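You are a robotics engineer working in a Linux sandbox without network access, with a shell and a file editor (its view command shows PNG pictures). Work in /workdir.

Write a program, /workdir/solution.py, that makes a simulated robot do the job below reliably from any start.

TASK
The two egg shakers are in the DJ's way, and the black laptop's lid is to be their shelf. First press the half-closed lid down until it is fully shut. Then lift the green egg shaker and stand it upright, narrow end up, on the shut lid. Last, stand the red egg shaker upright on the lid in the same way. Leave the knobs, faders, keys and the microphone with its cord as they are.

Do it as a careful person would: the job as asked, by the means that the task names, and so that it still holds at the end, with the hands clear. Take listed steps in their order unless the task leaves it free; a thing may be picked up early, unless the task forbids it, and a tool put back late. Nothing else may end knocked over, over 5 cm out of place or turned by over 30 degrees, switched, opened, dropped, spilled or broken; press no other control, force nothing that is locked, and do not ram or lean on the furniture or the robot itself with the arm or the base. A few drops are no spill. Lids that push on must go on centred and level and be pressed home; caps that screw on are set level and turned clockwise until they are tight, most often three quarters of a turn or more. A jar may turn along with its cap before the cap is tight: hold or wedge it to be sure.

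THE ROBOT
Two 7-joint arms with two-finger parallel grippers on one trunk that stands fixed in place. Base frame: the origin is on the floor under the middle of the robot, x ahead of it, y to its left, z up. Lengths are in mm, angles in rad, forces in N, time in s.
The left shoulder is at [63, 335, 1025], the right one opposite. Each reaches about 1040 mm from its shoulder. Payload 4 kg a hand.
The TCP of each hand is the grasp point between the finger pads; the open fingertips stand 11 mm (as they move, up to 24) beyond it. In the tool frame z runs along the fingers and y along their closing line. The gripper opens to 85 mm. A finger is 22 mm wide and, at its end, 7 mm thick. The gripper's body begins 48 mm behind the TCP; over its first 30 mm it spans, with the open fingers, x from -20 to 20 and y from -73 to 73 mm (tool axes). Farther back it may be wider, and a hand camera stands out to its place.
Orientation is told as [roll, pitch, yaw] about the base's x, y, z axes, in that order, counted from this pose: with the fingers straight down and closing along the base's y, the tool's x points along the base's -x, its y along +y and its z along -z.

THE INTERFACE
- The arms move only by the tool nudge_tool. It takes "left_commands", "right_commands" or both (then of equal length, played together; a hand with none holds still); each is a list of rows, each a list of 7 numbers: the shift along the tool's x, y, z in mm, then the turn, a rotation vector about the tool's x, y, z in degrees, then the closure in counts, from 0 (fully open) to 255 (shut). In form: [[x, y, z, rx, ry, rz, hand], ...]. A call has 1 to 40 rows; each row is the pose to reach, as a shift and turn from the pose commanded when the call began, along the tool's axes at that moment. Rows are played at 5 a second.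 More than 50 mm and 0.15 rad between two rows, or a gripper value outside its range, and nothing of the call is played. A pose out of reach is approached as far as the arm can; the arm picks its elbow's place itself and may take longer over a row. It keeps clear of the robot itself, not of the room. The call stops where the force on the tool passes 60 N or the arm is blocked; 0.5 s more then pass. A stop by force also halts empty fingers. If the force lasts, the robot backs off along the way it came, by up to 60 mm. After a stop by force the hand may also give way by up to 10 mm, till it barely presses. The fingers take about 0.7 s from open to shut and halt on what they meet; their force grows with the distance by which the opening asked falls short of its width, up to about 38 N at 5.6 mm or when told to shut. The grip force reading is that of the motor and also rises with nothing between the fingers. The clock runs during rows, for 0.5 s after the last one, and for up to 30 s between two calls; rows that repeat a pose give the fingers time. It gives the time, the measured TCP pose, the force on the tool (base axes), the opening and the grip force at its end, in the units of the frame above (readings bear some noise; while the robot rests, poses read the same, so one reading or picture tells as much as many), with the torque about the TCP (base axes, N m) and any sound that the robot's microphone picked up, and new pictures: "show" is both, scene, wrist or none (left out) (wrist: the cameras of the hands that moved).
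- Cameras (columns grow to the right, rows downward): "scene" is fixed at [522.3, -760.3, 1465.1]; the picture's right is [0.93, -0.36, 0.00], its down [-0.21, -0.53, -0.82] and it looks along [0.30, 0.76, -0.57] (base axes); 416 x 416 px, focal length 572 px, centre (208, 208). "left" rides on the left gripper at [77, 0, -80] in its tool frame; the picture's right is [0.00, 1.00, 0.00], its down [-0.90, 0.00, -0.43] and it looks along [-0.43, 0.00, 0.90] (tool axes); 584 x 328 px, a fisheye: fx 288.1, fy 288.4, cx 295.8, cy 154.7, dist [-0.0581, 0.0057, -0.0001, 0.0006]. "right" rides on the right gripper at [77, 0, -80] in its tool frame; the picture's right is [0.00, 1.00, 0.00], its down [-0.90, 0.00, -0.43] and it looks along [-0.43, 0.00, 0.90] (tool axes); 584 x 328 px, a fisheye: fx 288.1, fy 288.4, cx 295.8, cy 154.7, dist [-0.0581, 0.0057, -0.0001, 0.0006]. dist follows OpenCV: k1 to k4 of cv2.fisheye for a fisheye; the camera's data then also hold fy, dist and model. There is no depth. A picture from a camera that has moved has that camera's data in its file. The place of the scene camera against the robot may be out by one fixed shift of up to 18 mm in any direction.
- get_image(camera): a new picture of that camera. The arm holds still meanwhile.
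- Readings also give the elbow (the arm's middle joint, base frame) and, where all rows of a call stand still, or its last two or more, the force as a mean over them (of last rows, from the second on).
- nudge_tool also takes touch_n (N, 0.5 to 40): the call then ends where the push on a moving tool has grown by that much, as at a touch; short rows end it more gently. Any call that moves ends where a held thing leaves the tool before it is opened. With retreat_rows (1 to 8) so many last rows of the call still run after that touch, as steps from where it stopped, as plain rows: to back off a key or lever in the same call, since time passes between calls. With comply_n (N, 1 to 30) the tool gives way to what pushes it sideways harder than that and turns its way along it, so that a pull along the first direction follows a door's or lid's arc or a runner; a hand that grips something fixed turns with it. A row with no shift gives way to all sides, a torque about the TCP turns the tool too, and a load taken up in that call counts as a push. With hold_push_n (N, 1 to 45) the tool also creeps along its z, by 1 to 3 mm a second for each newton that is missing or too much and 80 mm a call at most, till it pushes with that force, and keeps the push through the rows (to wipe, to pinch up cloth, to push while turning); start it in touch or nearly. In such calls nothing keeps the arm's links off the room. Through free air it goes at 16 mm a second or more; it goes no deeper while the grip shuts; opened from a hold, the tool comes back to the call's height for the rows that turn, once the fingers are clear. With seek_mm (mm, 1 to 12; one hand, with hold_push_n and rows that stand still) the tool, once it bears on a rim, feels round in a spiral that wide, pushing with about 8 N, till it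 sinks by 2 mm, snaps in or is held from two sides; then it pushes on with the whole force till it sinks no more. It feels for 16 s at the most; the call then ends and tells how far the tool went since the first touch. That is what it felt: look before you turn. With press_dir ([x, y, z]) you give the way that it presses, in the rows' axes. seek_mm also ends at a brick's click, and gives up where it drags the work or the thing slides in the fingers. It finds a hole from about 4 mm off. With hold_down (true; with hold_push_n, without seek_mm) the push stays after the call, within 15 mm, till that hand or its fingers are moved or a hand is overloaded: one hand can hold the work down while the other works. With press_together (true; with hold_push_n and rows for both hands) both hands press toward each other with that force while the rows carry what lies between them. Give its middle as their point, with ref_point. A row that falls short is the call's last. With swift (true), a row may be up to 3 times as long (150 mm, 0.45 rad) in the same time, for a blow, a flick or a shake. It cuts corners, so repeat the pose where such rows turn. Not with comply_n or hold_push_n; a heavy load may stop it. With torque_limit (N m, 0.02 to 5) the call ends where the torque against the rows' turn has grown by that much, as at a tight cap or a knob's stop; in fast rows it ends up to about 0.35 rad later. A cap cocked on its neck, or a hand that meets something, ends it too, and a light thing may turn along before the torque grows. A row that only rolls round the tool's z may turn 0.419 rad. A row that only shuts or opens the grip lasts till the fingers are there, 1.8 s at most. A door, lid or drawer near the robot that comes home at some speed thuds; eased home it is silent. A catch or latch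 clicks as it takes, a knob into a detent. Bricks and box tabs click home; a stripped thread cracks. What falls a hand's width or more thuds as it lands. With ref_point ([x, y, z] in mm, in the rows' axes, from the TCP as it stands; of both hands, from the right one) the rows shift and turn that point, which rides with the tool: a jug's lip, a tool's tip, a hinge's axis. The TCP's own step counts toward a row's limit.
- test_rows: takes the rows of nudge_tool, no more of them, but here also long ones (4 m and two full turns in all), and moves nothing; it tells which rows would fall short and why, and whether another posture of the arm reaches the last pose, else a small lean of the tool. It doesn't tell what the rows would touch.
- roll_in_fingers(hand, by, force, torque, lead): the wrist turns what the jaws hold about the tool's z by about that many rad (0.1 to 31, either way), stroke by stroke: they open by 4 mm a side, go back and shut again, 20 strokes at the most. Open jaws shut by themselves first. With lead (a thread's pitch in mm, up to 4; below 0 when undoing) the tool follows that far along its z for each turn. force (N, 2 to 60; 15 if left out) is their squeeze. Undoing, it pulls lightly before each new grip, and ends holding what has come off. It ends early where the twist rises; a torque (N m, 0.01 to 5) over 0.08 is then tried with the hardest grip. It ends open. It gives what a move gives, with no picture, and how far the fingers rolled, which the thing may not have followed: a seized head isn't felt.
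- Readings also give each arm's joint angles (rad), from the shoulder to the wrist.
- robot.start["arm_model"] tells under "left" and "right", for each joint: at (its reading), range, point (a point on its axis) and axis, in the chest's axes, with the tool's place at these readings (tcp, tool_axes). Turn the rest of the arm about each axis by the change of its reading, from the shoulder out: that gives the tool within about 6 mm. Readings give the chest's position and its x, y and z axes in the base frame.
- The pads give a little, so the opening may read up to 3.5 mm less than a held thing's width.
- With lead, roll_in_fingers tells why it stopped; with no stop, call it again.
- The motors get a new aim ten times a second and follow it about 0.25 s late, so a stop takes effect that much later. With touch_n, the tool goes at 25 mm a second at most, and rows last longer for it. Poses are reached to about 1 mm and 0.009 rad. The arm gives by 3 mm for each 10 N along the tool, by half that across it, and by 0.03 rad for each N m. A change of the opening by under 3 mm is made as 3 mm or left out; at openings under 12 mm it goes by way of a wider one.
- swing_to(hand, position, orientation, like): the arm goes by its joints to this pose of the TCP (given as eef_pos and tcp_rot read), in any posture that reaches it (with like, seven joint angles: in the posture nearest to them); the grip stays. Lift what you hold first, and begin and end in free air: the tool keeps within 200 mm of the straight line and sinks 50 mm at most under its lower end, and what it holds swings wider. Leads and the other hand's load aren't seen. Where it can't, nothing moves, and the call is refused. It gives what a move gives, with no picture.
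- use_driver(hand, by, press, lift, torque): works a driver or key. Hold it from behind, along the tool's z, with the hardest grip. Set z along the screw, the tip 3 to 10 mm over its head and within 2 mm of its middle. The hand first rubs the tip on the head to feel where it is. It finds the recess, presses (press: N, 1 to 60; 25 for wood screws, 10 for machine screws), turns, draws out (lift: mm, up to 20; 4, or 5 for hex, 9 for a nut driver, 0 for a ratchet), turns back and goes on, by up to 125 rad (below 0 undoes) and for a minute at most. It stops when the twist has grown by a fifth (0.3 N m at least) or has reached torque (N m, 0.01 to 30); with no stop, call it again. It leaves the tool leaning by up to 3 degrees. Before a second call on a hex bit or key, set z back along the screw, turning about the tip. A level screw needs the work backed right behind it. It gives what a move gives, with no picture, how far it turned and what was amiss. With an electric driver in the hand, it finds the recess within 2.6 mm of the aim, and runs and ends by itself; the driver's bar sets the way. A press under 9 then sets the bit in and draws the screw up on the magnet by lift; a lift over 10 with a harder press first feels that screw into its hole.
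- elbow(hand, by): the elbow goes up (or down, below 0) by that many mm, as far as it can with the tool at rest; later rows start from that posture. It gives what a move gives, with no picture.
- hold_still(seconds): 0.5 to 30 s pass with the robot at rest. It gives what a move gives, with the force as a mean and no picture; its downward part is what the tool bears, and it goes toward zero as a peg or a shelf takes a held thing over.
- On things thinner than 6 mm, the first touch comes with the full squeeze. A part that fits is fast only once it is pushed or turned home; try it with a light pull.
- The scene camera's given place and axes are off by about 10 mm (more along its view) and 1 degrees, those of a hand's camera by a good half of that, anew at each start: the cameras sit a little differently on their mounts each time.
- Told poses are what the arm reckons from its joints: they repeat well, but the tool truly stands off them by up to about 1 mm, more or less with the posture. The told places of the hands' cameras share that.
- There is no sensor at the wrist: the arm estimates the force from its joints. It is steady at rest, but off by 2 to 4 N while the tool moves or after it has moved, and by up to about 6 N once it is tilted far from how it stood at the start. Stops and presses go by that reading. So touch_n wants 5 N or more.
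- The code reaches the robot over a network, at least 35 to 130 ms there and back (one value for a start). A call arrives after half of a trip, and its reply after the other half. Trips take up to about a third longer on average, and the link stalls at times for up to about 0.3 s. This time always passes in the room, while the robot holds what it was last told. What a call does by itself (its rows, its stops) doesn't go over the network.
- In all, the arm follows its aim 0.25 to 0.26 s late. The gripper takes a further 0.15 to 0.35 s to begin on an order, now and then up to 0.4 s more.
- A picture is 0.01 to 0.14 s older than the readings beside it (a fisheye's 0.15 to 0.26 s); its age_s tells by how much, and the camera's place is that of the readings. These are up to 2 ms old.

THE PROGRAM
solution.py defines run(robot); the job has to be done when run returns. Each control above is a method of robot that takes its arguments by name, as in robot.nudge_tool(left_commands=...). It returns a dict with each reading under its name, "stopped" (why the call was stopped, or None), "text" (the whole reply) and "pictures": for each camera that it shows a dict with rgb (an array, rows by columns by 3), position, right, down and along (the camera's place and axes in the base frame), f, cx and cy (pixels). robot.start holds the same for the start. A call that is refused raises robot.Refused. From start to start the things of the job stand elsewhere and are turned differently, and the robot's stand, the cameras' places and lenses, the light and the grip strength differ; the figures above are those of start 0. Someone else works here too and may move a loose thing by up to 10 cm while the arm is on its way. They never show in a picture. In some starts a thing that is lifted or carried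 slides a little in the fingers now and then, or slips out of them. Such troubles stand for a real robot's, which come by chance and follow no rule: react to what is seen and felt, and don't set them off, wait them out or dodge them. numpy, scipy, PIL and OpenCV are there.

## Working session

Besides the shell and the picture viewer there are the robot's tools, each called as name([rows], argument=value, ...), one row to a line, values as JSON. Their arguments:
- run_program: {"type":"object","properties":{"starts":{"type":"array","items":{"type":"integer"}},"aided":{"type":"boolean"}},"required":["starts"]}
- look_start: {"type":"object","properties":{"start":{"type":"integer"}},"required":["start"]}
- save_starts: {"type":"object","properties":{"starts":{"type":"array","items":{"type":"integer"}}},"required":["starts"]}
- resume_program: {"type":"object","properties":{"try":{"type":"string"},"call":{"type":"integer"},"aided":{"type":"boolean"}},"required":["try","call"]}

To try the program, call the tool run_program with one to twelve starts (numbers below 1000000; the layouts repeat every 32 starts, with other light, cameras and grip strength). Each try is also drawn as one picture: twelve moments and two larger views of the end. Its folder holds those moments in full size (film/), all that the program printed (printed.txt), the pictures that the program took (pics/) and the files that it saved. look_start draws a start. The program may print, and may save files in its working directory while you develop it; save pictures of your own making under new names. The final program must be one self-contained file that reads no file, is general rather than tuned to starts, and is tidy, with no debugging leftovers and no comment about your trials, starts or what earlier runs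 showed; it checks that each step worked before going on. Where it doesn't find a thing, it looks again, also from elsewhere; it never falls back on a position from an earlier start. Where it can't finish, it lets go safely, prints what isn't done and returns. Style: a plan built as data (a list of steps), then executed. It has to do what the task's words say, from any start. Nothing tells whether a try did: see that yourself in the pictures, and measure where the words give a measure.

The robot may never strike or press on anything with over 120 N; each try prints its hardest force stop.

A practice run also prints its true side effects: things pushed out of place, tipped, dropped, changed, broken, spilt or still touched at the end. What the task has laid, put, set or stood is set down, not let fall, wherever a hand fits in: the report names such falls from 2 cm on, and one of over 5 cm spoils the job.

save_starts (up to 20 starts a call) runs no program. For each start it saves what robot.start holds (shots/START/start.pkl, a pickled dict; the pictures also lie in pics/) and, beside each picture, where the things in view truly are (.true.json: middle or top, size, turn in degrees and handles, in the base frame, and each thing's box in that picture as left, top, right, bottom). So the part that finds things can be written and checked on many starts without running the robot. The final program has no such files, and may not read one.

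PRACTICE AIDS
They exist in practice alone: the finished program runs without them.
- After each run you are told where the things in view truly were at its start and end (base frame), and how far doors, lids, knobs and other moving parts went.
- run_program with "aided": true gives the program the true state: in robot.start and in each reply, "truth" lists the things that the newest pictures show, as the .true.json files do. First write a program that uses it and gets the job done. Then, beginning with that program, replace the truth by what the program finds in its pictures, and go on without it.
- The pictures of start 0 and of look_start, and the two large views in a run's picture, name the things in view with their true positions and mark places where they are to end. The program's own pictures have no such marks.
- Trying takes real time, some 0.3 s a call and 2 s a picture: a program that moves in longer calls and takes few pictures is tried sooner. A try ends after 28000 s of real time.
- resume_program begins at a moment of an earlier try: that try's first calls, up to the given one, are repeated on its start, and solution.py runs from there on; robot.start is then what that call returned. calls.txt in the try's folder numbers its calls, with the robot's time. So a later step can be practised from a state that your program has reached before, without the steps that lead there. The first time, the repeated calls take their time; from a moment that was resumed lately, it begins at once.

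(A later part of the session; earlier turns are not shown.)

run_program(starts=[52,54,55,56,57,59,60,63])

```text
start 52: the program ran to its end; ended at 98 s after 62 calls; force stops 0; side effects: none; picture: runs/017_start52/film.png
truly, at the start (base frame, mm): laptop lid middle [948.0, -16.0, 885.0], turned to 30.0 degrees (shut 0.0, open 116.0); egg shaker middle [674.0, -102.0, 879.0], turned 127.0 degrees; laptop middle [938.0, -27.0, 810.0], turned -45.0 degrees; egg shaker middle [853.0, -281.0, 879.0], turned -135.0 degrees; broadcast microphone middle [407.0, 25.0, 1203.0], turned to -0.0 degrees (shut -40.0, open 30.0); microphone yoke middle [439.0, 48.0, 1234.0], turned to 0.0 degrees (shut -60.0, open 60.0); controller left play key middle [574.0, -171.0, 837.0], slid to -0.0 (shut 0.0, open 2.0); controller left cue key middle [593.0, -190.0, 837.0], slid to -0.0 (shut 0.0, open 2.0); controller left sync key middle [612.0, -209.0, 837.0], slid to -0.0 (shut 0.0, open 2.0); controller left pad one middle [595.0, -149.0, 837.0], slid to -0.0 (shut 0.0, open 2.0); controller left pad two middle [611.0, -164.0, 837.0], slid to -0.0 (shut 0.0, open 2.0); jog wheel cover middle [487.0, 55.0, 800.0], turned 110.0 degrees; controller left pad three middle [627.0, -180.0, 837.0], slid to -0.0 (shut 0.0, open 2.0); mixer channel one fader middle [594.0, 286.0, 880.0], slid to 57.0 (shut 0.0, open 60.0); controller left pad four middle [643.0, -195.0, 837.0], slid to -0.0 (shut 0.0, open 2.0); controller left tempo slider middle [656.0, -213.0, 843.0], slid to 20.0 (shut 0.0, open 40.0)
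truly, at the end (base frame, mm): laptop lid middle [936.0, -28.0, 826.0], turned to -0.0 degrees (shut 0.0, open 116.0); egg shaker middle [843.0, -10.0, 857.0], turned 129.0 degrees; laptop middle [938.0, -27.0, 810.0], turned -45.0 degrees; egg shaker middle [930.0, -94.0, 857.0], turned -115.0 degrees; broadcast microphone middle [407.0, 25.0, 1203.0], turned to -0.0 degrees (shut -40.0, open 30.0); microphone yoke middle [439.0, 48.0, 1234.0], turned to 0.0 degrees (shut -60.0, open 60.0); controller left gain knob middle [776.0, -136.0, 846.0], turned to 135.0 degrees (shut 0.0, open 270.0); controller left treble knob middle [759.0, -154.0, 846.0], turned to 135.0 degrees (shut 0.0, open 270.0); controller browse knob middle [802.0, -164.0, 845.0], turned to 0.0 degrees (shut 0.0, open 270.0); controller left bass knob middle [741.0, -172.0, 846.0], turned to 135.0 degrees (shut 0.0, open 270.0); controller master knob middle [781.0, -185.0, 846.0], turned to 135.0 degrees (shut 0.0, open 270.0); controller right gain knob middle [831.0, -189.0, 846.0], turned to 135.0 degrees (shut 0.0, open 270.0); controller left filter knob middle [724.0, -190.0, 846.0], turned to 135.0 degrees (shut 0.0, open 270.0); controller right treble knob middle [813.0, -207.0, 846.0], turned to 135.0 degrees (shut 0.0, open 270.0); left jog wheel middle [684.0, -116.0, 844.0], turned to 0.2 degrees (shut 0.0, open 360.0); controller load key middle [764.0, -203.0, 837.0], slid to -0.0 (shut 0.0, open 2.0)
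truly, parts that move: laptop lid turns from 0 (shut) to 116 (open) degrees: 30 at the start, -0 to 30 on the way, -0 at the end; broadcast microphone turns from -40 (shut) to 30 (open) degrees: -0 at the start, -0 to -0 on the way, -0 at the end; microphone yoke turns from -60 (shut) to 60 (open) degrees: 0 at the start, 0 to 0 on the way, 0 at the end; controller left play key slides from 0 (shut) to 2 (open) mm: -0 at the start, -0 to -0 on the way, -0 at the end; controller left cue key slides from 0 (shut) to 2 (open) mm: -0 at the start, -0 to -0 on the way, -0 at the end; controller left sync key slides from 0 (shut) to 2 (open) mm: -0 at the start, -0 to -0 on the way, -0 at the end; controller left pad one slides from 0 (shut) to 2 (open) mm: -0 at the start, -0 to -0 on the way, -0 at the end; controller left pad two slides from 0 (shut) to 2 (open) mm: -0 at the start, -0 to -0 on the way, -0 at the end
Done: find the egg shakers and the controller.
Done: press the laptop's lid shut.
Done: stand the green egg shaker on the lid.
Done: stand the red egg shaker on the lid.
Done: check the shelf with the hand clear.

start 54: the program ran to its end; ended at 104 s after 62 calls; force stops 0; side effects: none; picture: runs/017_start54/film.png
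truly, at the start (base frame, mm): laptop lid middle [994.0, -46.0, 884.0], turned to 29.3 degrees (shut 0.0, open 116.0); egg shaker middle [649.0, -151.0, 879.0], turned -135.0 degrees; laptop middle [983.0, -54.0, 810.0], turned -56.0 degrees; egg shaker middle [832.0, -317.0, 879.0], turned 118.0 degrees; microphone yoke middle [404.0, 12.0, 1234.0], turned to 0.0 degrees (shut -60.0, open 60.0); broadcast microphone middle [372.0, -11.0, 1203.0], turned to -0.0 degrees (shut -40.0, open 30.0); microphone boom arm middle [486.0, 159.0, 1334.0], turned to -0.0 degrees (shut -22.0, open 25.0); mixer monitor fader middle [645.0, 84.0, 873.0], slid to -0.0 (shut 0.0, open 60.0); mixer echo return fader middle [661.0, 68.0, 873.0], slid to -0.0 (shut 0.0, open 60.0); mixer channel five fader middle [639.0, 170.0, 880.0], slid to 57.0 (shut 0.0, open 60.0); mixer channel four fader middle [619.0, 190.0, 880.0], slid to 57.0 (shut 0.0, open 60.0); mixer channel six fader middle [659.0, 150.0, 880.0], slid to 57.0 (shut 0.0, open 60.0); mixer channel three fader middle [599.0, 210.0, 880.0], slid to 57.0 (shut 0.0, open 60.0); mixer channel two fader middle [576.0, 228.0, 879.0], slid to 54.0 (shut 0.0, open 60.0); mixer channel five pan knob middle [667.0, 198.0, 886.0], turned to 135.0 degrees (shut 0.0, open 270.0); mixer channel four pan knob middle [647.0, 218.0, 886.0], turned to 135.0 degrees (shut 0.0, open 270.0)
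truly, at the end (base frame, mm): laptop lid middle [981.0, -55.0, 826.0], turned to -0.0 degrees (shut 0.0, open 116.0); egg shaker middle [893.0, -18.0, 857.0], turned -131.0 degrees; laptop middle [983.0, -54.0, 810.0], turned -56.0 degrees; egg shaker middle [960.0, -116.0, 857.0], turned 132.0 degrees; microphone yoke middle [404.0, 12.0, 1234.0], turned to 0.0 degrees (shut -60.0, open 60.0); broadcast microphone middle [372.0, -11.0, 1203.0], turned to -0.0 degrees (shut -40.0, open 30.0); microphone boom arm middle [486.0, 159.0, 1334.0], turned to -0.0 degrees (shut -22.0, open 25.0); controller left gain knob middle [741.0, -171.0, 846.0], turned to 135.0 degrees (shut 0.0, open 270.0); controller browse knob middle [767.0, -199.0, 845.0], turned to 0.0 degrees (shut 0.0, open 270.0); controller right gain knob middle [795.0, -225.0, 846.0], turned to 135.0 degrees (shut 0.0, open 270.0); controller left treble knob middle [724.0, -189.0, 846.0], turned to 135.0 degrees (shut 0.0, open 270.0); controller master knob middle [746.0, -221.0, 846.0], turned to 135.0 degrees (shut 0.0, open 270.0); controller right treble knob middle [778.0, -242.0, 846.0], turned to 135.0 degrees (shut 0.0, open 270.0); controller cord middle [787.0, -152.0, 807.0]; controller left bass knob middle [706.0, -207.0, 846.0], turned to 135.0 degrees (shut 0.0, open 270.0); controller right bass knob middle [760.0, -260.0, 846.0], turned to 135.0 degrees (shut 0.0, open 270.0)
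truly, parts that move: laptop lid turns from 0 (shut) to 116 (open) degrees: 29.3 at the start, -0 to 29.3 on the way, -0 at the end; microphone yoke turns from -60 (shut) to 60 (open) degrees: 0 at the start, 0 to 0 on the way, 0 at the end; broadcast microphone turns from -40 (shut) to 30 (open) degrees: -0 at the start, -0 to -0 on the way, -0 at the end; microphone boom arm turns from -22 (shut) to 25 (open) degrees: -0 at the start, -0 to -0 on the way, -0 at the end; mixer monitor fader slides from 0 (shut) to 60 (open) mm: -0 at the start, -0 to -0 on the way, -0 at the end; mixer echo return fader slides from 0 (shut) to 60 (open) mm: -0 at the start, -0 to -0 on the way, -0 at the end; mixer channel five fader slides from 0 (shut) to 60 (open) mm: 57 at the start, 57 to 57 on the way, 57 at the end; mixer channel four fader slides from 0 (shut) to 60 (open) mm: 57 at the start, 57 to 57 on the way, 57 at the end
Done: find the egg shakers and the controller.
Done: press the laptop's lid shut.
Done: stand the green egg shaker on the lid.
Done: stand the red egg shaker on the lid.
Done: check the shelf with the hand clear.

start 55: the program ran to its end; ended at 98 s after 62 calls; force stops 0; side effects: none; picture: runs/017_start55/film.png
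truly, at the start (base frame, mm): laptop lid middle [948.0, -16.0, 885.0], turned to 30.0 degrees (shut 0.0, open 116.0); egg shaker middle [678.0, -125.0, 879.0], turned 129.0 degrees; laptop middle [938.0, -27.0, 810.0], turned -45.0 degrees; egg shaker middle [859.0, -264.0, 879.0], turned -163.0 degrees; microphone yoke middle [439.0, 48.0, 1234.0], turned to 0.0 degrees (shut -60.0, open 60.0); broadcast microphone middle [407.0, 25.0, 1203.0], turned to -0.0 degrees (shut -40.0, open 30.0); microphone boom arm middle [521.0, 195.0, 1334.0], turned to -0.0 degrees (shut -22.0, open 25.0); controller left play key middle [574.0, -171.0, 837.0], slid to -0.0 (shut 0.0, open 2.0); controller left cue key middle [593.0, -190.0, 837.0], slid to -0.0 (shut 0.0, open 2.0); controller left sync key middle [612.0, -209.0, 837.0], slid to -0.0 (shut 0.0, open 2.0); controller left pad one middle [595.0, -149.0, 837.0], slid to -0.0 (shut 0.0, open 2.0); controller left pad two middle [611.0, -164.0, 837.0], slid to -0.0 (shut 0.0, open 2.0); controller left pad three middle [627.0, -180.0, 837.0], slid to -0.0 (shut 0.0, open 2.0); controller left pad four middle [643.0, -195.0, 837.0], slid to -0.0 (shut 0.0, open 2.0); controller left tempo slider middle [656.0, -213.0, 843.0], slid to 20.0 (shut 0.0, open 40.0); jog wheel cover middle [491.0, -60.0, 800.0], turned -153.0 degrees
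truly, at the end (base frame, mm): laptop lid middle [936.0, -28.0, 826.0], turned to -0.0 degrees (shut 0.0, open 116.0); egg shaker middle [841.0, -13.0, 857.0], turned 130.0 degrees; laptop middle [938.0, -27.0, 810.0], turned -45.0 degrees; egg shaker middle [929.0, -95.0, 857.0], turned -142.0 degrees; microphone yoke middle [439.0, 48.0, 1234.0], turned to 0.0 degrees (shut -60.0, open 60.0); broadcast microphone middle [407.0, 25.0, 1203.0], turned to -0.0 degrees (shut -40.0, open 30.0); microphone boom arm middle [521.0, 195.0, 1334.0], turned to -0.0 degrees (shut -22.0, open 25.0); controller left gain knob middle [776.0, -136.0, 846.0], turned to 135.0 degrees (shut 0.0, open 270.0); controller left treble knob middle [759.0, -154.0, 846.0], turned to 135.0 degrees (shut 0.0, open 270.0); controller browse knob middle [802.0, -164.0, 845.0], turned to 0.0 degrees (shut 0.0, open 270.0); controller left bass knob middle [741.0, -172.0, 846.0], turned to 135.0 degrees (shut 0.0, open 270.0); controller master knob middle [781.0, -185.0, 846.0], turned to 135.0 degrees (shut 0.0, open 270.0); controller right gain knob middle [831.0, -189.0, 846.0], turned to 135.0 degrees (shut 0.0, open 270.0); controller left filter knob middle [724.0, -190.0, 846.0], turned to 135.0 degrees (shut 0.0, open 270.0); controller right treble knob middle [813.0, -207.0, 846.0], turned to 135.0 degrees (shut 0.0, open 270.0); left jog wheel middle [684.0, -116.0, 844.0], turned to 0.4 degrees (shut 0.0, open 360.0)
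truly, parts that move: laptop lid turns from 0 (shut) to 116 (open) degrees: 30 at the start, -0 to 30 on the way, -0 at the end; microphone yoke turns from -60 (shut) to 60 (open) degrees: 0 at the start, 0 to 0 on the way, 0 at the end; broadcast microphone turns from -40 (shut) to 30 (open) degrees: -0 at the start, -0 to -0 on the way, -0 at the end; microphone boom arm turns from -22 (shut) to 25 (open) degrees: -0 at the start, -0 to -0 on the way, -0 at the end; controller left play key slides from 0 (shut) to 2 (open) mm: -0 at the start, -0 to -0 on the way, -0 at the end; controller left cue key slides from 0 (shut) to 2 (open) mm: -0 at the start, -0 to -0 on the way, -0 at the end; controller left sync key slides from 0 (shut) to 2 (open) mm: -0 at the start, -0 to -0 on the way, -0 at the end; controller left pad one slides from 0 (shut) to 2 (open) mm: -0 at the start, -0 to -0 on the way, -0 at the end
Done: find the egg shakers and the controller.
Done: press the laptop's lid shut.
Done: stand the green egg shaker on the lid.
Done: stand the red egg shaker on the lid.
Done: check the shelf with the hand clear.

start 56: the program ran to its end; ended at 96 s after 62 calls; force stops 0; side effects: none; picture: runs/017_start56/film.png
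truly, at the start (base frame, mm): laptop lid middle [913.0, -52.0, 885.0], turned to 30.0 degrees (shut 0.0, open 116.0); egg shaker middle [672.0, -136.0, 879.0], turned -127.0 degrees; laptop middle [902.0, -62.0, 810.0], turned -45.0 degrees; egg shaker middle [817.0, -317.0, 879.0], turned -135.0 degrees; broadcast microphone middle [372.0, -11.0, 1203.0], turned to -0.0 degrees (shut -40.0, open 30.0); microphone boom arm middle [486.0, 159.0, 1334.0], turned to -0.0 degrees (shut -22.0, open 25.0); microphone yoke middle [404.0, 12.0, 1234.0], turned to 0.0 degrees (shut -60.0, open 60.0); mixer channel one fader middle [558.0, 250.0, 880.0], slid to 57.0 (shut 0.0, open 60.0); mixer channel one pan knob middle [587.0, 278.0, 886.0], turned to 135.0 degrees (shut 0.0, open 270.0); mixer channel one echo knob middle [603.0, 294.0, 889.0], turned to 0.0 degrees (shut 0.0, open 270.0); mixer channel two fader middle [577.0, 228.0, 879.0], slid to 54.0 (shut 0.0, open 60.0); mixer channel one monitor knob middle [619.0, 310.0, 892.0], turned to 0.0 degrees (shut 0.0, open 270.0); mixer channel two pan knob middle [607.0, 258.0, 886.0], turned to 135.0 degrees (shut 0.0, open 270.0); mixer channel one bass knob middle [635.0, 326.0, 895.0], turned to 135.0 degrees (shut 0.0, open 270.0); mixer channel two echo knob middle [623.0, 274.0, 889.0], turned to 0.0 degrees (shut 0.0, open 270.0); controller left play key middle [538.0, -207.0, 837.0], slid to -0.0 (shut 0.0, open 2.0)
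truly, at the end (base frame, mm): laptop lid middle [901.0, -64.0, 826.0], turned to -0.0 degrees (shut 0.0, open 116.0); egg shaker middle [807.0, -44.0, 857.0], turned -128.0 degrees; laptop middle [902.0, -62.0, 810.0], turned -45.0 degrees; egg shaker middle [893.0, -129.0, 857.0], turned -121.0 degrees; controller left gain knob middle [741.0, -172.0, 846.0], turned to 135.0 degrees (shut 0.0, open 270.0); controller left treble knob middle [723.0, -189.0, 846.0], turned to 135.0 degrees (shut 0.0, open 270.0); controller browse knob middle [767.0, -200.0, 845.0], turned to 0.0 degrees (shut 0.0, open 270.0); controller left bass knob middle [706.0, -207.0, 846.0], turned to 135.0 degrees (shut 0.0, open 270.0); controller master knob middle [746.0, -221.0, 846.0], turned to 135.0 degrees (shut 0.0, open 270.0); controller right gain knob middle [795.0, -225.0, 846.0], turned to 135.0 degrees (shut 0.0, open 270.0); controller left filter knob middle [688.0, -225.0, 846.0], turned to 135.0 degrees (shut 0.0, open 270.0); left jog wheel middle [649.0, -151.0, 844.0], turned to 0.4 degrees (shut 0.0, open 360.0); controller right treble knob middle [778.0, -243.0, 846.0], turned to 135.0 degrees (shut 0.0, open 270.0); controller load key middle [729.0, -238.0, 837.0], slid to -0.0 (shut 0.0, open 2.0); controller right bass knob middle [760.0, -260.0, 846.0], turned to 135.0 degrees (shut 0.0, open 270.0); controller left channel fader middle [686.0, -253.0, 843.0], slid to 40.0 (shut 0.0, open 40.0)
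truly, parts that move: laptop lid turns from 0 (shut) to 116 (open) degrees: 30 at the start, -0 to 30 on the way, -0 at the end; broadcast microphone turns from -40 (shut) to 30 (open) degrees: -0 at the start, -0 to -0 on the way, -0 at the end; microphone boom arm turns from -22 (shut) to 25 (open) degrees: -0 at the start, -0 to -0 on the way, -0 at the end; microphone yoke turns from -60 (shut) to 60 (open) degrees: 0 at the start, 0 to 0 on the way, 0 at the end; mixer channel one fader slides from 0 (shut) to 60 (open) mm: 57 at the start, 57 to 57 on the way, 57 at the end; mixer channel one pan knob turns from 0 (shut) to 270 (open) degrees: 135 at the start, 135 to 135 on the way, 135 at the end; mixer channel one echo knob turns from 0 (shut) to 270 (open) degrees: 0 at the start, 0 to 0 on the way, 0 at the end; mixer channel two fader slides from 0 (shut) to 60 (open) mm: 54 at the start, 54 to 54 on the way, 54 at the end
Done: find the egg shakers and the controller.
Done: press the laptop's lid shut.
Done: stand the green egg shaker on the lid.
Done: stand the red egg shaker on the lid.
Done: check the shelf with the hand clear.

start 57: the program ran to its end; ended at 102 s after 62 calls; force stops 0; side effects: none; picture: runs/017_start57/film.png
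truly, at the start (base frame, mm): laptop lid middle [948.0, -87.0, 885.0], turned to 30.0 degrees (shut 0.0, open 116.0); egg shaker middle [686.0, -205.0, 879.0], turned 103.0 degrees; laptop middle [938.0, -97.0, 810.0], turned -45.0 degrees; egg shaker middle [842.0, -368.0, 879.0], turned -5.0 degrees; broadcast microphone middle [407.0, -46.0, 1203.0], turned to -0.0 degrees (shut -40.0, open 30.0); microphone yoke middle [439.0, -23.0, 1234.0], turned to 0.0 degrees (shut -60.0, open 60.0); microphone boom arm middle [521.0, 124.0, 1334.0], turned to -0.0 degrees (shut -22.0, open 25.0); controller left play key middle [574.0, -242.0, 837.0], slid to -0.0 (shut 0.0, open 2.0); controller left cue key middle [593.0, -261.0, 837.0], slid to -0.0 (shut 0.0, open 2.0); controller left sync key middle [612.0, -280.0, 837.0], slid to -0.0 (shut 0.0, open 2.0); controller left pad one middle [595.0, -220.0, 837.0], slid to -0.0 (shut 0.0, open 2.0); controller left pad two middle [611.0, -235.0, 837.0], slid to -0.0 (shut 0.0, open 2.0); controller left pad three middle [627.0, -251.0, 837.0], slid to -0.0 (shut 0.0, open 2.0); controller left pad four middle [643.0, -266.0, 837.0], slid to -0.0 (shut 0.0, open 2.0); controller left tempo slider middle [656.0, -283.0, 843.0], slid to 20.0 (shut 0.0, open 40.0); mixer channel one fader middle [594.0, 215.0, 880.0], slid to 57.0 (shut 0.0, open 60.0)
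truly, at the end (base frame, mm): laptop lid middle [936.0, -99.0, 826.0], turned to -0.0 degrees (shut 0.0, open 116.0); egg shaker middle [844.0, -78.0, 857.0], turned 112.0 degrees; laptop middle [938.0, -97.0, 810.0], turned -45.0 degrees; egg shaker middle [928.0, -162.0, 857.0], turned 25.0 degrees; broadcast microphone middle [407.0, -46.0, 1203.0], turned to -0.0 degrees (shut -40.0, open 30.0); microphone yoke middle [439.0, -23.0, 1234.0], turned to 0.0 degrees (shut -60.0, open 60.0); controller left gain knob middle [776.0, -207.0, 846.0], turned to 135.0 degrees (shut 0.0, open 270.0); controller left treble knob middle [759.0, -225.0, 846.0], turned to 135.0 degrees (shut 0.0, open 270.0); microphone boom arm middle [521.0, 124.0, 1334.0], turned to -0.0 degrees (shut -22.0, open 25.0); controller browse knob middle [802.0, -235.0, 845.0], turned to 0.0 degrees (shut 0.0, open 270.0); controller left bass knob middle [741.0, -242.0, 846.0], turned to 135.0 degrees (shut 0.0, open 270.0); controller master knob middle [781.0, -256.0, 846.0], turned to 135.0 degrees (shut 0.0, open 270.0); left jog wheel middle [684.0, -186.0, 844.0], turned to -0.1 degrees (shut 0.0, open 360.0); controller right gain knob middle [831.0, -260.0, 846.0], turned to 135.0 degrees (shut 0.0, open 270.0); controller left filter knob middle [724.0, -260.0, 846.0], turned to 135.0 degrees (shut 0.0, open 270.0); controller right treble knob middle [813.0, -278.0, 846.0], turned to 135.0 degrees (shut 0.0, open 270.0)
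truly, parts that move: laptop lid turns from 0 (shut) to 116 (open) degrees: 30 at the start, -0 to 30 on the way, -0 at the end; broadcast microphone turns from -40 (shut) to 30 (open) degrees: -0 at the start, -0 to -0 on the way, -0 at the end; microphone yoke turns from -60 (shut) to 60 (open) degrees: 0 at the start, 0 to 0 on the way, 0 at the end; microphone boom arm turns from -22 (shut) to 25 (open) degrees: -0 at the start, -0 to -0 on the way, -0 at the end; controller left play key slides from 0 (shut) to 2 (open) mm: -0 at the start, -0 to -0 on the way, -0 at the end; controller left cue key slides from 0 (shut) to 2 (open) mm: -0 at the start, -0 to -0 on the way, -0 at the end; controller left sync key slides from 0 (shut) to 2 (open) mm: -0 at the start, -0 to -0 on the way, -0 at the end; controller left pad one slides from 0 (shut) to 2 (open) mm: -0 at the start, -0 to -0 on the way, -0 at the end
Done: find the egg shakers and the controller.
Done: press the laptop's lid shut.
Done: stand the green egg shaker on the lid.
Done: stand the red egg shaker on the lid.
Done: check the shelf with the hand clear.

start 59: the program ran to its end; ended at 104 s after 63 calls; force stops 0; side effects: none; picture: runs/017_start59/film.png
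truly, at the start (base frame, mm): laptop lid middle [983.0, -52.0, 885.0], turned to 30.0 degrees (shut 0.0, open 116.0); egg shaker middle [709.0, -175.0, 879.0], turned -112.0 degrees; laptop middle [973.0, -62.0, 810.0], turned -45.0 degrees; egg shaker middle [868.0, -295.0, 879.0], turned 138.0 degrees; broadcast microphone middle [443.0, -11.0, 1203.0], turned to -0.0 degrees (shut -40.0, open 30.0); microphone yoke middle [475.0, 12.0, 1234.0], turned to 0.0 degrees (shut -60.0, open 60.0); microphone boom arm middle [557.0, 159.0, 1334.0], turned to -0.0 degrees (shut -22.0, open 25.0); jog wheel cover middle [522.0, 20.0, 800.0], turned 110.0 degrees; jog wheel cover middle [526.0, -95.0, 800.0], turned -153.0 degrees; mixer channel one fader middle [629.0, 250.0, 880.0], slid to 57.0 (shut 0.0, open 60.0); mixer channel two fader middle [647.0, 228.0, 879.0], slid to 54.0 (shut 0.0, open 60.0); controller left play key middle [609.0, -206.0, 837.0], slid to -0.0 (shut 0.0, open 2.0); mixer channel three fader middle [669.0, 210.0, 880.0], slid to 57.0 (shut 0.0, open 60.0)
truly, at the end (base frame, mm): laptop lid middle [972.0, -63.0, 826.0], turned to -0.0 degrees (shut 0.0, open 116.0); egg shaker middle [880.0, -46.0, 857.0], turned -106.0 degrees; laptop middle [973.0, -62.0, 810.0], turned -45.0 degrees; egg shaker middle [966.0, -128.0, 857.0], turned 158.0 degrees; broadcast microphone middle [443.0, -11.0, 1203.0], turned to -0.0 degrees (shut -40.0, open 30.0); microphone yoke middle [475.0, 12.0, 1234.0], turned to 0.0 degrees (shut -60.0, open 60.0); controller left gain knob middle [812.0, -171.0, 846.0], turned to 135.0 degrees (shut 0.0, open 270.0); controller left treble knob middle [794.0, -189.0, 846.0], turned to 135.0 degrees (shut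 0.0, open 270.0); controller browse knob middle [837.0, -199.0, 845.0], turned to 0.0 degrees (shut 0.0, open 270.0); controller left bass knob middle [777.0, -207.0, 846.0], turned to 135.0 degrees (shut 0.0, open 270.0); controller master knob middle [816.0, -221.0, 846.0], turned to 135.0 degrees (shut 0.0, open 270.0); controller right gain knob middle [866.0, -225.0, 846.0], turned to 135.0 degrees (shut 0.0, open 270.0); controller left filter knob middle [759.0, -225.0, 846.0], turned to 135.0 degrees (shut 0.0, open 270.0); left jog wheel middle [720.0, -151.0, 844.0], turned to -0.5 degrees (shut 0.0, open 360.0); controller right treble knob middle [848.0, -242.0, 846.0], turned to 135.0 degrees (shut 0.0, open 270.0); controller load key middle [800.0, -238.0, 837.0], slid to -0.0 (shut 0.0, open 2.0)
truly, parts that move: laptop lid turns from 0 (shut) to 116 (open) degrees: 30 at the start, -0 to 30 on the way, -0 at the end; broadcast microphone turns from -40 (shut) to 30 (open) degrees: -0 at the start, -0 to -0 on the way, -0 at the end; microphone yoke turns from -60 (shut) to 60 (open) degrees: 0 at the start, 0 to 0 on the way, 0 at the end; microphone boom arm turns from -22 (shut) to 25 (open) degrees: -0 at the start, -0 to -0 on the way, -0 at the end; mixer channel one fader slides from 0 (shut) to 60 (open) mm: 57 at the start, 57 to 57 on the way, 57 at the end; mixer channel two fader slides from 0 (shut) to 60 (open) mm: 54 at the start, 54 to 54 on the way, 54 at the end; controller left play key slides from 0 (shut) to 2 (open) mm: -0 at the start, -0 to -0 on the way, -0 at the end; mixer channel three fader slides from 0 (shut) to 60 (open) mm: 57 at the start, 57 to 57 on the way, 57 at the end
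Done: find the egg shakers and the controller.
Done: press the laptop's lid shut.
Done: stand the green egg shaker on the lid.
Done: stand the red egg shaker on the lid.
Done: check the shelf with the hand clear.

start 60: the program ran to its end; ended at 104 s after 69 calls; force stops 0; side effects: none; picture: runs/017_start60/film.png
truly, at the start (base frame, mm): laptop lid middle [948.0, -87.0, 885.0], turned to 30.0 degrees (shut 0.0, open 116.0); egg shaker middle [684.0, -186.0, 879.0], turned -135.0 degrees; laptop middle [938.0, -97.0, 810.0], turned -45.0 degrees; egg shaker middle [881.0, -348.0, 879.0], turned -50.0 degrees; controller left play key middle [574.0, -242.0, 837.0], slid to -0.0 (shut 0.0, open 2.0); controller left cue key middle [593.0, -261.0, 837.0], slid to -0.0 (shut 0.0, open 2.0); jog wheel cover middle [487.0, -15.0, 800.0], turned 110.0 degrees; controller left sync key middle [612.0, -280.0, 837.0], slid to -0.0 (shut 0.0, open 2.0); controller left pad one middle [595.0, -220.0, 837.0], slid to -0.0 (shut 0.0, open 2.0); controller left pad two middle [611.0, -235.0, 837.0], slid to -0.0 (shut 0.0, open 2.0); controller left pad three middle [627.0, -251.0, 837.0], slid to -0.0 (shut 0.0, open 2.0); controller left pad four middle [643.0, -266.0, 837.0], slid to -0.0 (shut 0.0, open 2.0); controller left tempo slider middle [656.0, -283.0, 843.0], slid to 20.0 (shut 0.0, open 40.0); twist tie middle [578.0, 89.0, 802.0], turned -135.0 degrees; jog wheel cover middle [491.0, -130.0, 800.0], turned -153.0 degrees; mixer channel one fader middle [594.0, 215.0, 880.0], slid to 57.0 (shut 0.0, open 60.0)
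truly, at the end (base frame, mm): laptop lid middle [936.0, -99.0, 826.0], turned to -0.0 degrees (shut 0.0, open 116.0); egg shaker middle [844.0, -82.0, 857.0], turned -131.0 degrees; laptop middle [938.0, -97.0, 810.0], turned -45.0 degrees; egg shaker middle [931.0, -165.0, 857.0], turned -23.0 degrees; microphone yoke middle [439.0, -23.0, 1234.0], turned to 0.0 degrees (shut -60.0, open 60.0); controller left gain knob middle [776.0, -207.0, 846.0], turned to 135.0 degrees (shut 0.0, open 270.0); controller left treble knob middle [759.0, -225.0, 846.0], turned to 135.0 degrees (shut 0.0, open 270.0); controller browse knob middle [802.0, -235.0, 845.0], turned to 0.0 degrees (shut 0.0, open 270.0); controller left bass knob middle [741.0, -242.0, 846.0], turned to 135.0 degrees (shut 0.0, open 270.0); controller master knob middle [781.0, -256.0, 846.0], turned to 135.0 degrees (shut 0.0, open 270.0); controller right gain knob middle [831.0, -260.0, 846.0], turned to 135.0 degrees (shut 0.0, open 270.0); left jog wheel middle [684.0, -186.0, 844.0], turned to -0.2 degrees (shut 0.0, open 360.0); controller left filter knob middle [724.0, -260.0, 846.0], turned to 135.0 degrees (shut 0.0, open 270.0); controller right treble knob middle [813.0, -278.0, 846.0], turned to 135.0 degrees (shut 0.0, open 270.0); controller load key middle [764.0, -273.0, 837.0], slid to -0.0 (shut 0.0, open 2.0); controller right bass knob middle [796.0, -296.0, 846.0], turned to 135.0 degrees (shut 0.0, open 270.0)
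truly, parts that move: laptop lid turns from 0 (shut) to 116 (open) degrees: 30 at the start, -0 to 30 on the way, -0 at the end; controller left play key slides from 0 (shut) to 2 (open) mm: -0 at the start, -0 to -0 on the way, -0 at the end; controller left cue key slides from 0 (shut) to 2 (open) mm: -0 at the start, -0 to -0 on the way, -0 at the end; controller left sync key slides from 0 (shut) to 2 (open) mm: -0 at the start, -0 to -0 on the way, -0 at the end; controller left pad one slides from 0 (shut) to 2 (open) mm: -0 at the start, -0 to -0 on the way, -0 at the end; controller left pad two slides from 0 (shut) to 2 (open) mm: -0 at the start, -0 to -0 on the way, -0 at the end; controller left pad three slides from 0 (shut) to 2 (open) mm: -0 at the start, -0 to -0 on the way, -0 at the end; controller left pad four slides from 0 (shut) to 2 (open) mm: -0 at the start, -0 to -0 on the way, -0 at the end
Done: find the egg shakers and the controller.
Done: press the laptop's lid shut.
Done: stand the green egg shaker on the lid.
Done: stand the red egg shaker on the lid.
Done: check the shelf with the hand clear.

start 63: the program ran to its end; ended at 95 s after 62 calls; force stops 0; side effects: none; picture: runs/017_start63/film.png
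truly, at the start (base frame, mm): laptop lid middle [913.0, -122.0, 885.0], turned to 30.0 degrees (shut 0.0, open 116.0); egg shaker middle [653.0, -249.0, 879.0], turned 127.0 degrees; laptop middle [902.0, -133.0, 810.0], turned -45.0 degrees; egg shaker middle [795.0, -397.0, 879.0], turned -137.0 degrees; microphone yoke middle [404.0, -58.0, 1234.0], turned to 0.0 degrees (shut -60.0, open 60.0); broadcast microphone middle [372.0, -81.0, 1203.0], turned to -0.0 degrees (shut -40.0, open 30.0); microphone boom arm middle [486.0, 89.0, 1334.0], turned to -0.0 degrees (shut -22.0, open 25.0); controller left sync key middle [577.0, -315.0, 837.0], slid to -0.0 (shut 0.0, open 2.0); controller left cue key middle [558.0, -296.0, 837.0], slid to -0.0 (shut 0.0, open 2.0); controller left play key middle [538.0, -277.0, 837.0], slid to -0.0 (shut 0.0, open 2.0); controller crossfader middle [650.0, -389.0, 843.0], slid to 22.0 (shut 0.0, open 44.0); controller left tempo slider middle [621.0, -319.0, 843.0], slid to 20.0 (shut 0.0, open 40.0); controller left pad four middle [607.0, -301.0, 837.0], slid to -0.0 (shut 0.0, open 2.0); controller left pad three middle [592.0, -286.0, 837.0], slid to -0.0 (shut 0.0, open 2.0); controller left pad two middle [576.0, -270.0, 837.0], slid to -0.0 (shut 0.0, open 2.0); controller left pad one middle [560.0, -255.0, 837.0], slid to -0.0 (shut 0.0, open 2.0)
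truly, at the end (base frame, mm): laptop lid middle [901.0, -134.0, 826.0], turned to -0.0 degrees (shut 0.0, open 116.0); egg shaker middle [805.0, -115.0, 857.0], turned 129.0 degrees; laptop middle [902.0, -133.0, 810.0], turned -45.0 degrees; egg shaker middle [890.0, -199.0, 857.0], turned -131.0 degrees; microphone yoke middle [404.0, -58.0, 1234.0], turned to 0.0 degrees (shut -60.0, open 60.0); broadcast microphone middle [372.0, -81.0, 1203.0], turned to -0.0 degrees (shut -40.0, open 30.0); microphone boom arm middle [486.0, 89.0, 1334.0], turned to -0.0 degrees (shut -22.0, open 25.0); controller left gain knob middle [741.0, -242.0, 846.0], turned to 135.0 degrees (shut 0.0, open 270.0); controller left treble knob middle [724.0, -260.0, 846.0], turned to 135.0 degrees (shut 0.0, open 270.0); controller browse knob middle [767.0, -270.0, 845.0], turned to 0.0 degrees (shut 0.0, open 270.0); controller left bass knob middle [706.0, -278.0, 846.0], turned to 135.0 degrees (shut 0.0, open 270.0); controller master knob middle [746.0, -292.0, 846.0], turned to 135.0 degrees (shut 0.0, open 270.0); left jog wheel middle [649.0, -222.0, 844.0], turned to 0.1 degrees (shut 0.0, open 360.0); controller left filter knob middle [688.0, -296.0, 846.0], turned to 135.0 degrees (shut 0.0, open 270.0); controller right gain knob middle [795.0, -295.0, 846.0], turned to 135.0 degrees (shut 0.0, open 270.0); controller right treble knob middle [778.0, -313.0, 846.0], turned to 135.0 degrees (shut 0.0, open 270.0)
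truly, parts that move: laptop lid turns from 0 (shut) to 116 (open) degrees: 30 at the start, -0 to 30 on the way, -0 at the end; microphone yoke turns from -60 (shut) to 60 (open) degrees: 0 at the start, 0 to 0 on the way, 0 at the end; broadcast microphone turns from -40 (shut) to 30 (open) degrees: -0 at the start, -0 to -0 on the way, -0 at the end; microphone boom arm turns from -22 (shut) to 25 (open) degrees: -0 at the start, -0 to -0 on the way, -0 at the end; controller left sync key slides from 0 (shut) to 2 (open) mm: -0 at the start, -0 to -0 on the way, -0 at the end; controller left cue key slides from 0 (shut) to 2 (open) mm: -0 at the start, -0 to -0 on the way, -0 at the end; controller left play key slides from 0 (shut) to 2 (open) mm: -0 at the start, -0 to -0 on the way, -0 at the end; controller crossfader slides from 0 (shut) to 44 (open) mm: 22 at the start, 22 to 22 on the way, 22 at the end
Done: find the egg shakers and the controller.
Done: press the laptop's lid shut.
Done: stand the green egg shaker on the lid.
Done: stand the red egg shaker on the lid.
Done: check the shelf with the hand clear.
```

```bash
cd /workdir; python3 dev/brief.py 017; python3 dev/w7.py 017
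```

```text
017_start52 sw17..66 swings 1 deck q0.75 z800.7 lap 31 q0.52 press 28.18 lap 4 q0.48 |g 30/0.0 g39.5 d0.09 i0.29/2 |r 45/0.0 g41.6 d2.43 i0.22/2
017_start54 sw-13..66 swings 1 deck q0.72 z799.8 lap 30 q0.64 press 28.87 lap 0 q0.68 |g 40/0.0 g40.3 d0.37 i0.21/2 |r 45/0.0 g39.6 d2.45 i0.16/2
017_start55 sw17..67 swings 1 deck q0.69 z802.8 lap 31 q0.45 press 25.87 lap 4 q0.41 |g 30/0.0 g39.3 d-0.32 i0.26/2 |r 45/0.0 g40.4 d2.22 i0.18/2
017_start56 sw29..64 swings 1 deck q0.67 z798.6 lap 31 q0.44 press 30.29 lap 4 q0.44 |g 25/0.0 g40.7 d-0.06 i0.24/2 |r 35/0.0 g42.1 d0.75 i0.17/2
017_start57 sw21..63 swings 1 deck q0.74 z800.2 lap 30 q0.56 press 28.55 lap 3 q0.51 |g 25/0.0 g41.5 d-0.47 i0.16/2 |r 40/0.0 g42.0 d1.16 i0.15/2
017_start59 sw4..66 swings 1 deck q0.69 z799.6 lap 31 q0.6 press 29.67 lap 4 q0.5 |g 35/0.0 g41.3 d2.31 i0.2/2 |r 50/0.0 g42.1 d3.66 d3.36 i0.2/2
017_start60 sw17..66 swings 1 deck q0.72 z798.7 lap 31 q0.57 press 30.79 lap 4 q0.55 |g 30/0.0 c0:4 g40.5 d1.65 i0.44/2 |r 40/0.0 c70:30 i0.16/2 |r 40/0.0 g42.0 d2.81 i0.19/2
017_start63 sw32..62 swings 1 deck q0.7 z799.2 lap 31 q0.58 press 29.95 lap 3 q0.53 |g 25/0.0 g39.6 d-0.64 i0.21/2 |r 30/0.0 g41.6 d1.52 i0.16/2
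017_start52 31/226:cam#1nu 96/96:fore#23nu 97/103:fore#25nu 102/102:fore#27nu 103/117:fore#29nu
017_start54 128/191:fore#33nu 138/178:fore#23nu 148/310:cam#1nu 171/171:fore#29nu 171/171:fore#31nu
017_start55 103/220:cam#1nu 118/118:fore#23nu 118/119:fore#25nu 119/120:fore#27nu 121/134:fore#29nu
017_start56 46/229:cam#1nu 136/136:fore#23nu 136/138:fore#25nu 138/138:fore#27nu 138/146:fore#29nu
017_start57 113/113:fore#37nu 116/116:upper#33nu 116/120:upper#34nu 117/118:fore#36nu 118/118:fore#23nu
017_start59 41/201:cam#1nu 103/103:fore#23nu 103/105:fore#25nu 105/109:fore#27nu 108/108:fore#37nu
017_start60 99/99:fore#23nu 99/103:fore#25nu 102/102:fore#27nu 104/117:fore#29nu 115/115:fore#32nu
017_start63 109/109:upper#15nu 113/148:upper#16nu 118/118:upper#51nu 118/119:upper#54nu 118/121:upper#52nu
```

View /workdir/runs/017_start54/film.png

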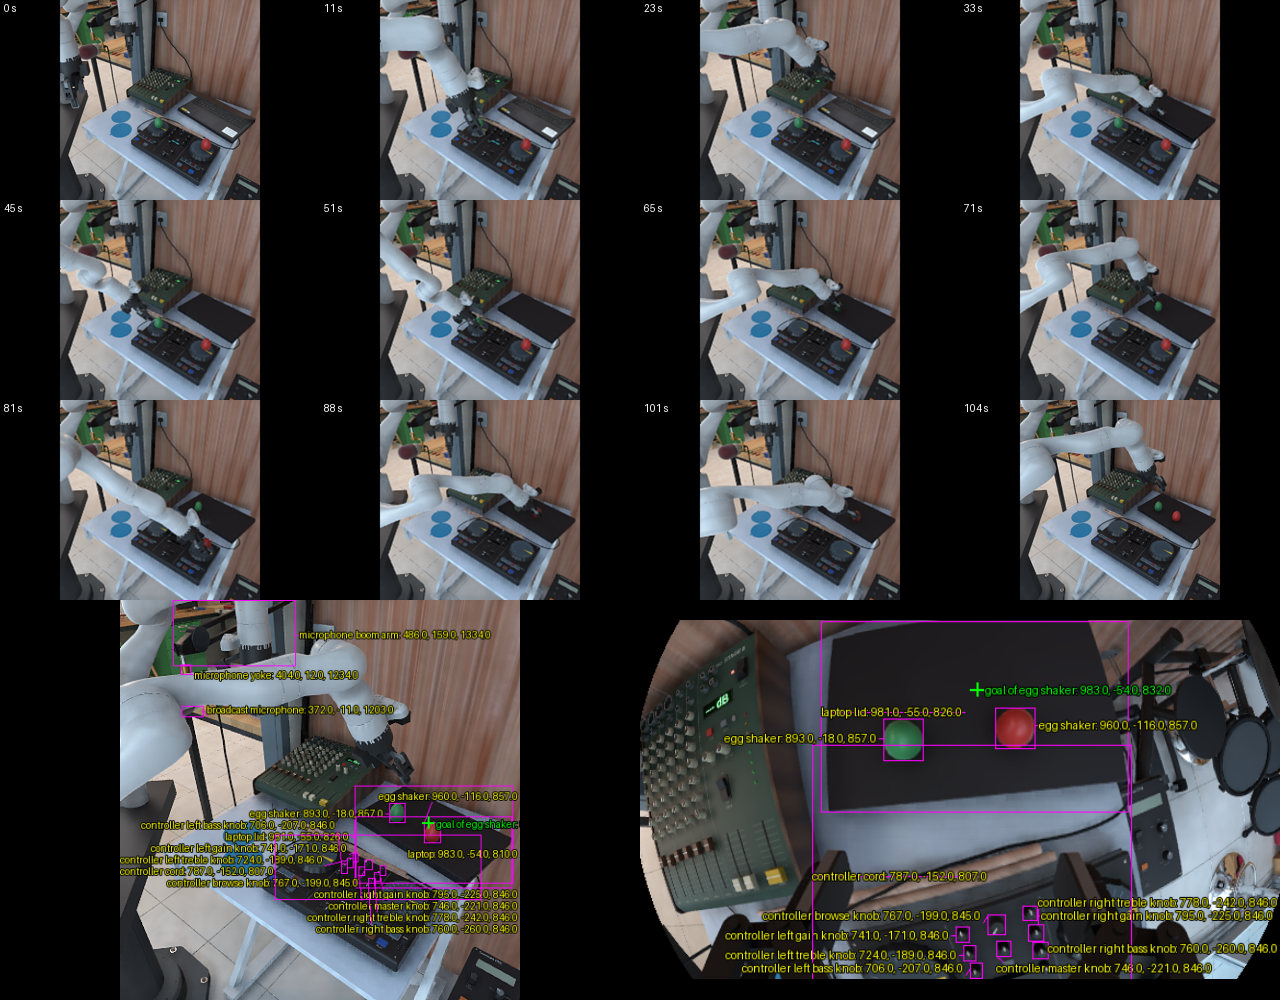

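```bash
cd /workdir; cat src/b_see.py
```

```text
# ---------------------------------------------------------------- pictures

def sample(image, pixels):
    return map_coordinates(image, [pixels[..., 1], pixels[..., 0]], order=1, mode="nearest")


class View:
    """One picture with its camera's lens and place, and the hand that shows in it."""

    def __init__(self, picture, hand=None, mount=np.zeros(6)):
        self.rgb = np.ascontiguousarray(picture["rgb"])
        self.focal = np.array([picture["f"], picture.get("fy", picture["f"])], float)
        self.centre = np.array([picture["cx"], picture["cy"]], float) - 0.5
        self.dist = np.array(picture["dist"], float) if picture.get("model") == "fisheye" else None
        self.told_at = np.array(picture["position"], float)
        told = np.array([picture[key] for key in ("right", "down", "along")]).T
        self.told_axes = Rotation.from_matrix(told).as_matrix()
        self.hand = hand
        self.remount(mount)

    def remount(self, mount):
        self.at = self.told_at + self.told_axes @ mount[:3]
        self.axes = self.told_axes @ Rotation.from_rotvec(mount[3:]).as_matrix()

    def bend(self, angle):
        if self.dist is None:
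            return np.tan(angle)
        return angle * np.polyval(np.r_[self.dist[3::-1], 1.0], angle * angle)

    def local_rays(self, pixels):
        xy = (np.asarray(pixels, float) - self.centre) / self.focal
        radius = np.maximum(np.linalg.norm(xy, axis=-1, keepdims=True), 1e-9)
        angles = np.linspace(0, 1.45, 1500)
        angle = np.interp(radius, self.bend(angles), angles)
        return np.concatenate([xy * np.sin(angle) / radius, np.cos(angle)], -1)

    def project(self, points):
        local = (points - self.at) @ self.axes
        radius = np.maximum(np.hypot(local[..., 0], local[..., 1]), 1e-9)
        angle = np.minimum(np.arctan2(radius, local[..., 2]), 1.5)
        return local[..., :2] * (self.bend(angle) / radius)[..., None] * self.focal + self.centre

    def clear(self, pixels):
        """Which pixels lie well inside the picture and beside the fingers."""
        rays = self.local_rays(pixels)
        size = np.array(self.rgb.shape[1::-1])
        free = np.all((pixels > 1) & (pixels < size - 2), -1) & (rays[..., 2] > 0.5)
        if self.hand is None:
            return free
        tcp, tool, gap = self.hand
        eye, rays = (self.at - tcp) @ tool, rays @ self.axes.T @ tool
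        for side in (-11.0, 11.0):
            hit = eye + rays * ((side - eye[0]) / np.minimum(rays[..., :1], -1e-6))
            free &= (hit[..., 2] > finger_reach(gap) + 2) | ((abs(hit[..., 1]) < gap / 2 - 2) & (hit[..., 2] > -40))
        return free


def finger_reach(gap):
    """How far the fingertips stand beyond the TCP at an opening."""
    return np.interp(gap, [0, 20, 40, 60, 75, 85], [24.5, 24.5, 22.5, 19, 14.5, 11])


def calibrate_mount(views):
    """The hand camera's true seat, from the edges of the open finger pads in several pictures."""
    edges = [((11, 43.5, 10), (11, 48, 10), (0, 0, 2)), ((8, 42.5, 10), (-8, 42.5, 10), (0, -1, 0)),
             ((-11, 42.5, 7), (-11, 42.5, -18), (0, -1, 0)), ((11, 49.5, 8.5), (11, 49.5, 2), (0, 1, 0))]
    points = np.concatenate([np.linspace(start, end, 8) for start, end, _ in edges])
    outward = np.repeat([way for _, _, way in edges], 8, axis=0)
    view, mirror = views[-1], np.array([1, -1, 1])
    tcp, tool, _ = view.hand
    points, outward = np.r_[points, points * mirror] @ tool.T + tcp, np.r_[outward, outward * mirror] @ tool.T
    grey = np.sqrt(np.mean([each.rgb.mean(-1) ** 2 for each in views], 0))
    soft, sharp = (cv2.GaussianBlur(grey, (0, 0), blur) for blur in (1.0, 0.6))

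    def contrast(image, moved, width):
        outer, inner = (sample(image, view.project(moved + side * width * outward)) for side in (1, -1))
        return ((outer - inner) / (outer + inner + 10)).mean(-1)

    def as_mount(x):
        return np.r_[x[:3], 0, 0, x[3] / 50]

    def cost(x):
        view.remount(as_mount(x))
        return -contrast(sharp, points, 0.4)

    view.remount(np.zeros(6))
    steps = np.arange(-16, 16.1)
    shifts = np.stack(np.meshgrid(steps, steps, steps[::2]), -1).reshape(-1, 3)
    first = np.r_[shifts[np.argmax(contrast(soft, points - (shifts @ view.axes.T)[:, None], 1.0))], 0]
    simplex = np.r_[[first], first + 0.7 * np.eye(4)]
    best = minimize(cost, first, method="Nelder-Mead", options={"initial_simplex": simplex, "xatol": 0.02})
    return as_mount(best.x) if -best.fun > 0.05 else None


# ---------------------------------------------------------------- the laptop and the controller

@dataclass
class Slab:
    """A thing that stands on the table: its place, the heading of its long side, a lid's angle."""
    origin: np.ndarray
    yaw: float
    angle: float = 0.0

    def point(self, along, back, height):
        return self.origin + along * level(self.yaw) + back * level(self.yaw + np.pi / 2) + height * UP

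    def local(self, points):
        return (points - self.origin) @ np.column_stack([level(self.yaw), level(self.yaw + np.pi / 2), UP])


def placed(poses, table, along, back, height):
    """Points given in a slab's own axes, for many poses (x, y, yaw, ...) at once."""
    x, y, cos, sin = poses[:, :1], poses[:, 1:2], np.cos(poses[:, 2:3]), np.sin(poses[:, 2:3])
    return np.stack(np.broadcast_arrays(x + along * cos - back * sin, y + along * sin + back * cos, table + height), -1)


def on_lid(along, reach, angle):
    """Laptop coordinates of a point on the lid's top, so far from the hinge."""
    back = LID_DEPTH / 2 - reach * np.cos(angle) + LID_THICKNESS * np.sin(angle)
    return along, back, HINGE_HEIGHT + reach * np.sin(angle) + LID_THICKNESS * np.cos(angle)


def rectangle(left, right, near, far, count):
    """Points round a rectangle and the outward direction at each."""
    share = (np.arange(count) + 0.5) / count
    across, deep = left + share * (right - left), near + share * (far - near)
    sides = [(across, near), (across, far), (left, deep), (right, deep)]
    points = np.concatenate([np.column_stack(np.broadcast_arrays(*side)) for side in sides])
    return points, np.repeat([(0, -1), (0, 1), (-1, 0), (1, 0)], count, axis=0)


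class Shades:
    """A view's log brightness, looked up by points in the room; NaN where they don't show."""

    def __init__(self, view):
        self.view = view
        grey = np.log(cv2.GaussianBlur(view.rgb.mean(-1), (0, 0), 0.8) + 6)
        rows, columns = np.indices(grey.shape)
        self.image = np.where(view.clear(np.stack([columns, rows], -1)), grey, np.nan)

    def __call__(self, points):
        return sample(self.image, self.view.project(points))


def best_pose(score, guess, spread):
    """Evolve a crowd of poses toward the highest score, while the edges are probed ever more finely."""
    random = np.random.default_rng(0)
    stride = np.array([0.6, 0.6, 0.004, 0.004])[:len(guess)]
    crowd = guess + spread * random.uniform(-1, 1, (6000, len(guess)))
    for width in np.geomspace(14, 2.5, 14):
        scores = score(crowd, width)
        elite = crowd[np.argsort(-scores)[:60]]
        children = np.repeat(elite, 12, axis=0)
        crowd = np.r_[elite, children + random.normal(size=children.shape) * width * stride]
    return elite[0], scores.max()


def edge_score(light, dark):
    """The mean step in brightness; a step the wrong way still counts half as an edge."""
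    return np.nan_to_num(np.tanh(np.maximum(light - dark, 0.5 * (dark - light)) / 0.25)).mean(-1)


def fit_laptop(views, guess, spread):
    """The laptop's pose and lid angle at which the lid is an evenly dark rectangle, and how well it fits."""
    table, shades = guess.origin[2], [Shades(view) for view in views]
    rim, outward = rectangle(-LID_WIDTH / 2, LID_WIDTH / 2, 0, LID_DEPTH, 10)
    field = np.stack(np.meshgrid(np.linspace(-0.3, 0.3, 4) * LID_WIDTH, np.linspace(0.25, 0.75, 3) * LID_DEPTH), -1)

    def score(poses, width):
        spots = np.r_[rim + width * outward, rim - width * outward, field.reshape(-1, 2)]
        points = placed(poses, table, *on_lid(spots[:, 0], spots[:, 1], np.maximum(poses[:, 3:], 0)))
        total = 0
        for shade in shades:
            outer, inside = np.split(shade(points), [len(rim)], axis=1)
            tone = np.nansum(inside, 1, keepdims=True) / np.maximum(np.isfinite(inside).sum(1, keepdims=True), 1)
            blotchy = np.nan_to_num(np.minimum(abs(inside - tone) / 0.5, 1), nan=0.2).mean(1)
            total += edge_score(outer, inside[:, :len(rim)]) - blotchy
        return total / len(shades)

    pose, quality = best_pose(score, np.r_[guess.origin[:2], guess.yaw, guess.angle], np.array(spread))
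    return Slab(np.r_[pose[:2], table], pose[2], max(pose[3], 0)), quality


def fit_deck(views, guess):
    """The controller's pose, from its dark outline on the table and its two lighter jog wheels."""
    table, shades = guess.origin[2], [Shades(view) for view in views]
    rim, outward = rectangle(-DECK_HALF_WIDTH, DECK_HALF_WIDTH, DECK_FRONT, DECK_BACK, 10)
    spokes = np.tile(level(np.linspace(0, 2 * np.pi, 12, endpoint=False))[:, :2], (2, 1))
    wheels = np.repeat([(-WHEEL_OFFSET, 0), (WHEEL_OFFSET, 0)], 12, axis=0) + WHEEL_RADIUS * spokes
    edge, lighter = np.r_[rim, wheels], np.r_[outward, -spokes]
    height = np.r_[np.full(len(rim), DECK_HEIGHT), np.full(len(wheels), WHEEL_HEIGHT)]

    def score(poses, width):
        light, dark = (placed(poses, table, *(edge + side * width * lighter).T, height) for side in (1, -1))
        return np.mean([edge_score(shade(light), shade(dark)) for shade in shades], 0)

    pose, quality = best_pose(score, np.r_[guess.origin[:2], guess.yaw], np.array([50, 50, 0.35]))
    return Slab(np.r_[pose[:2], table], pose[2]), quality
```

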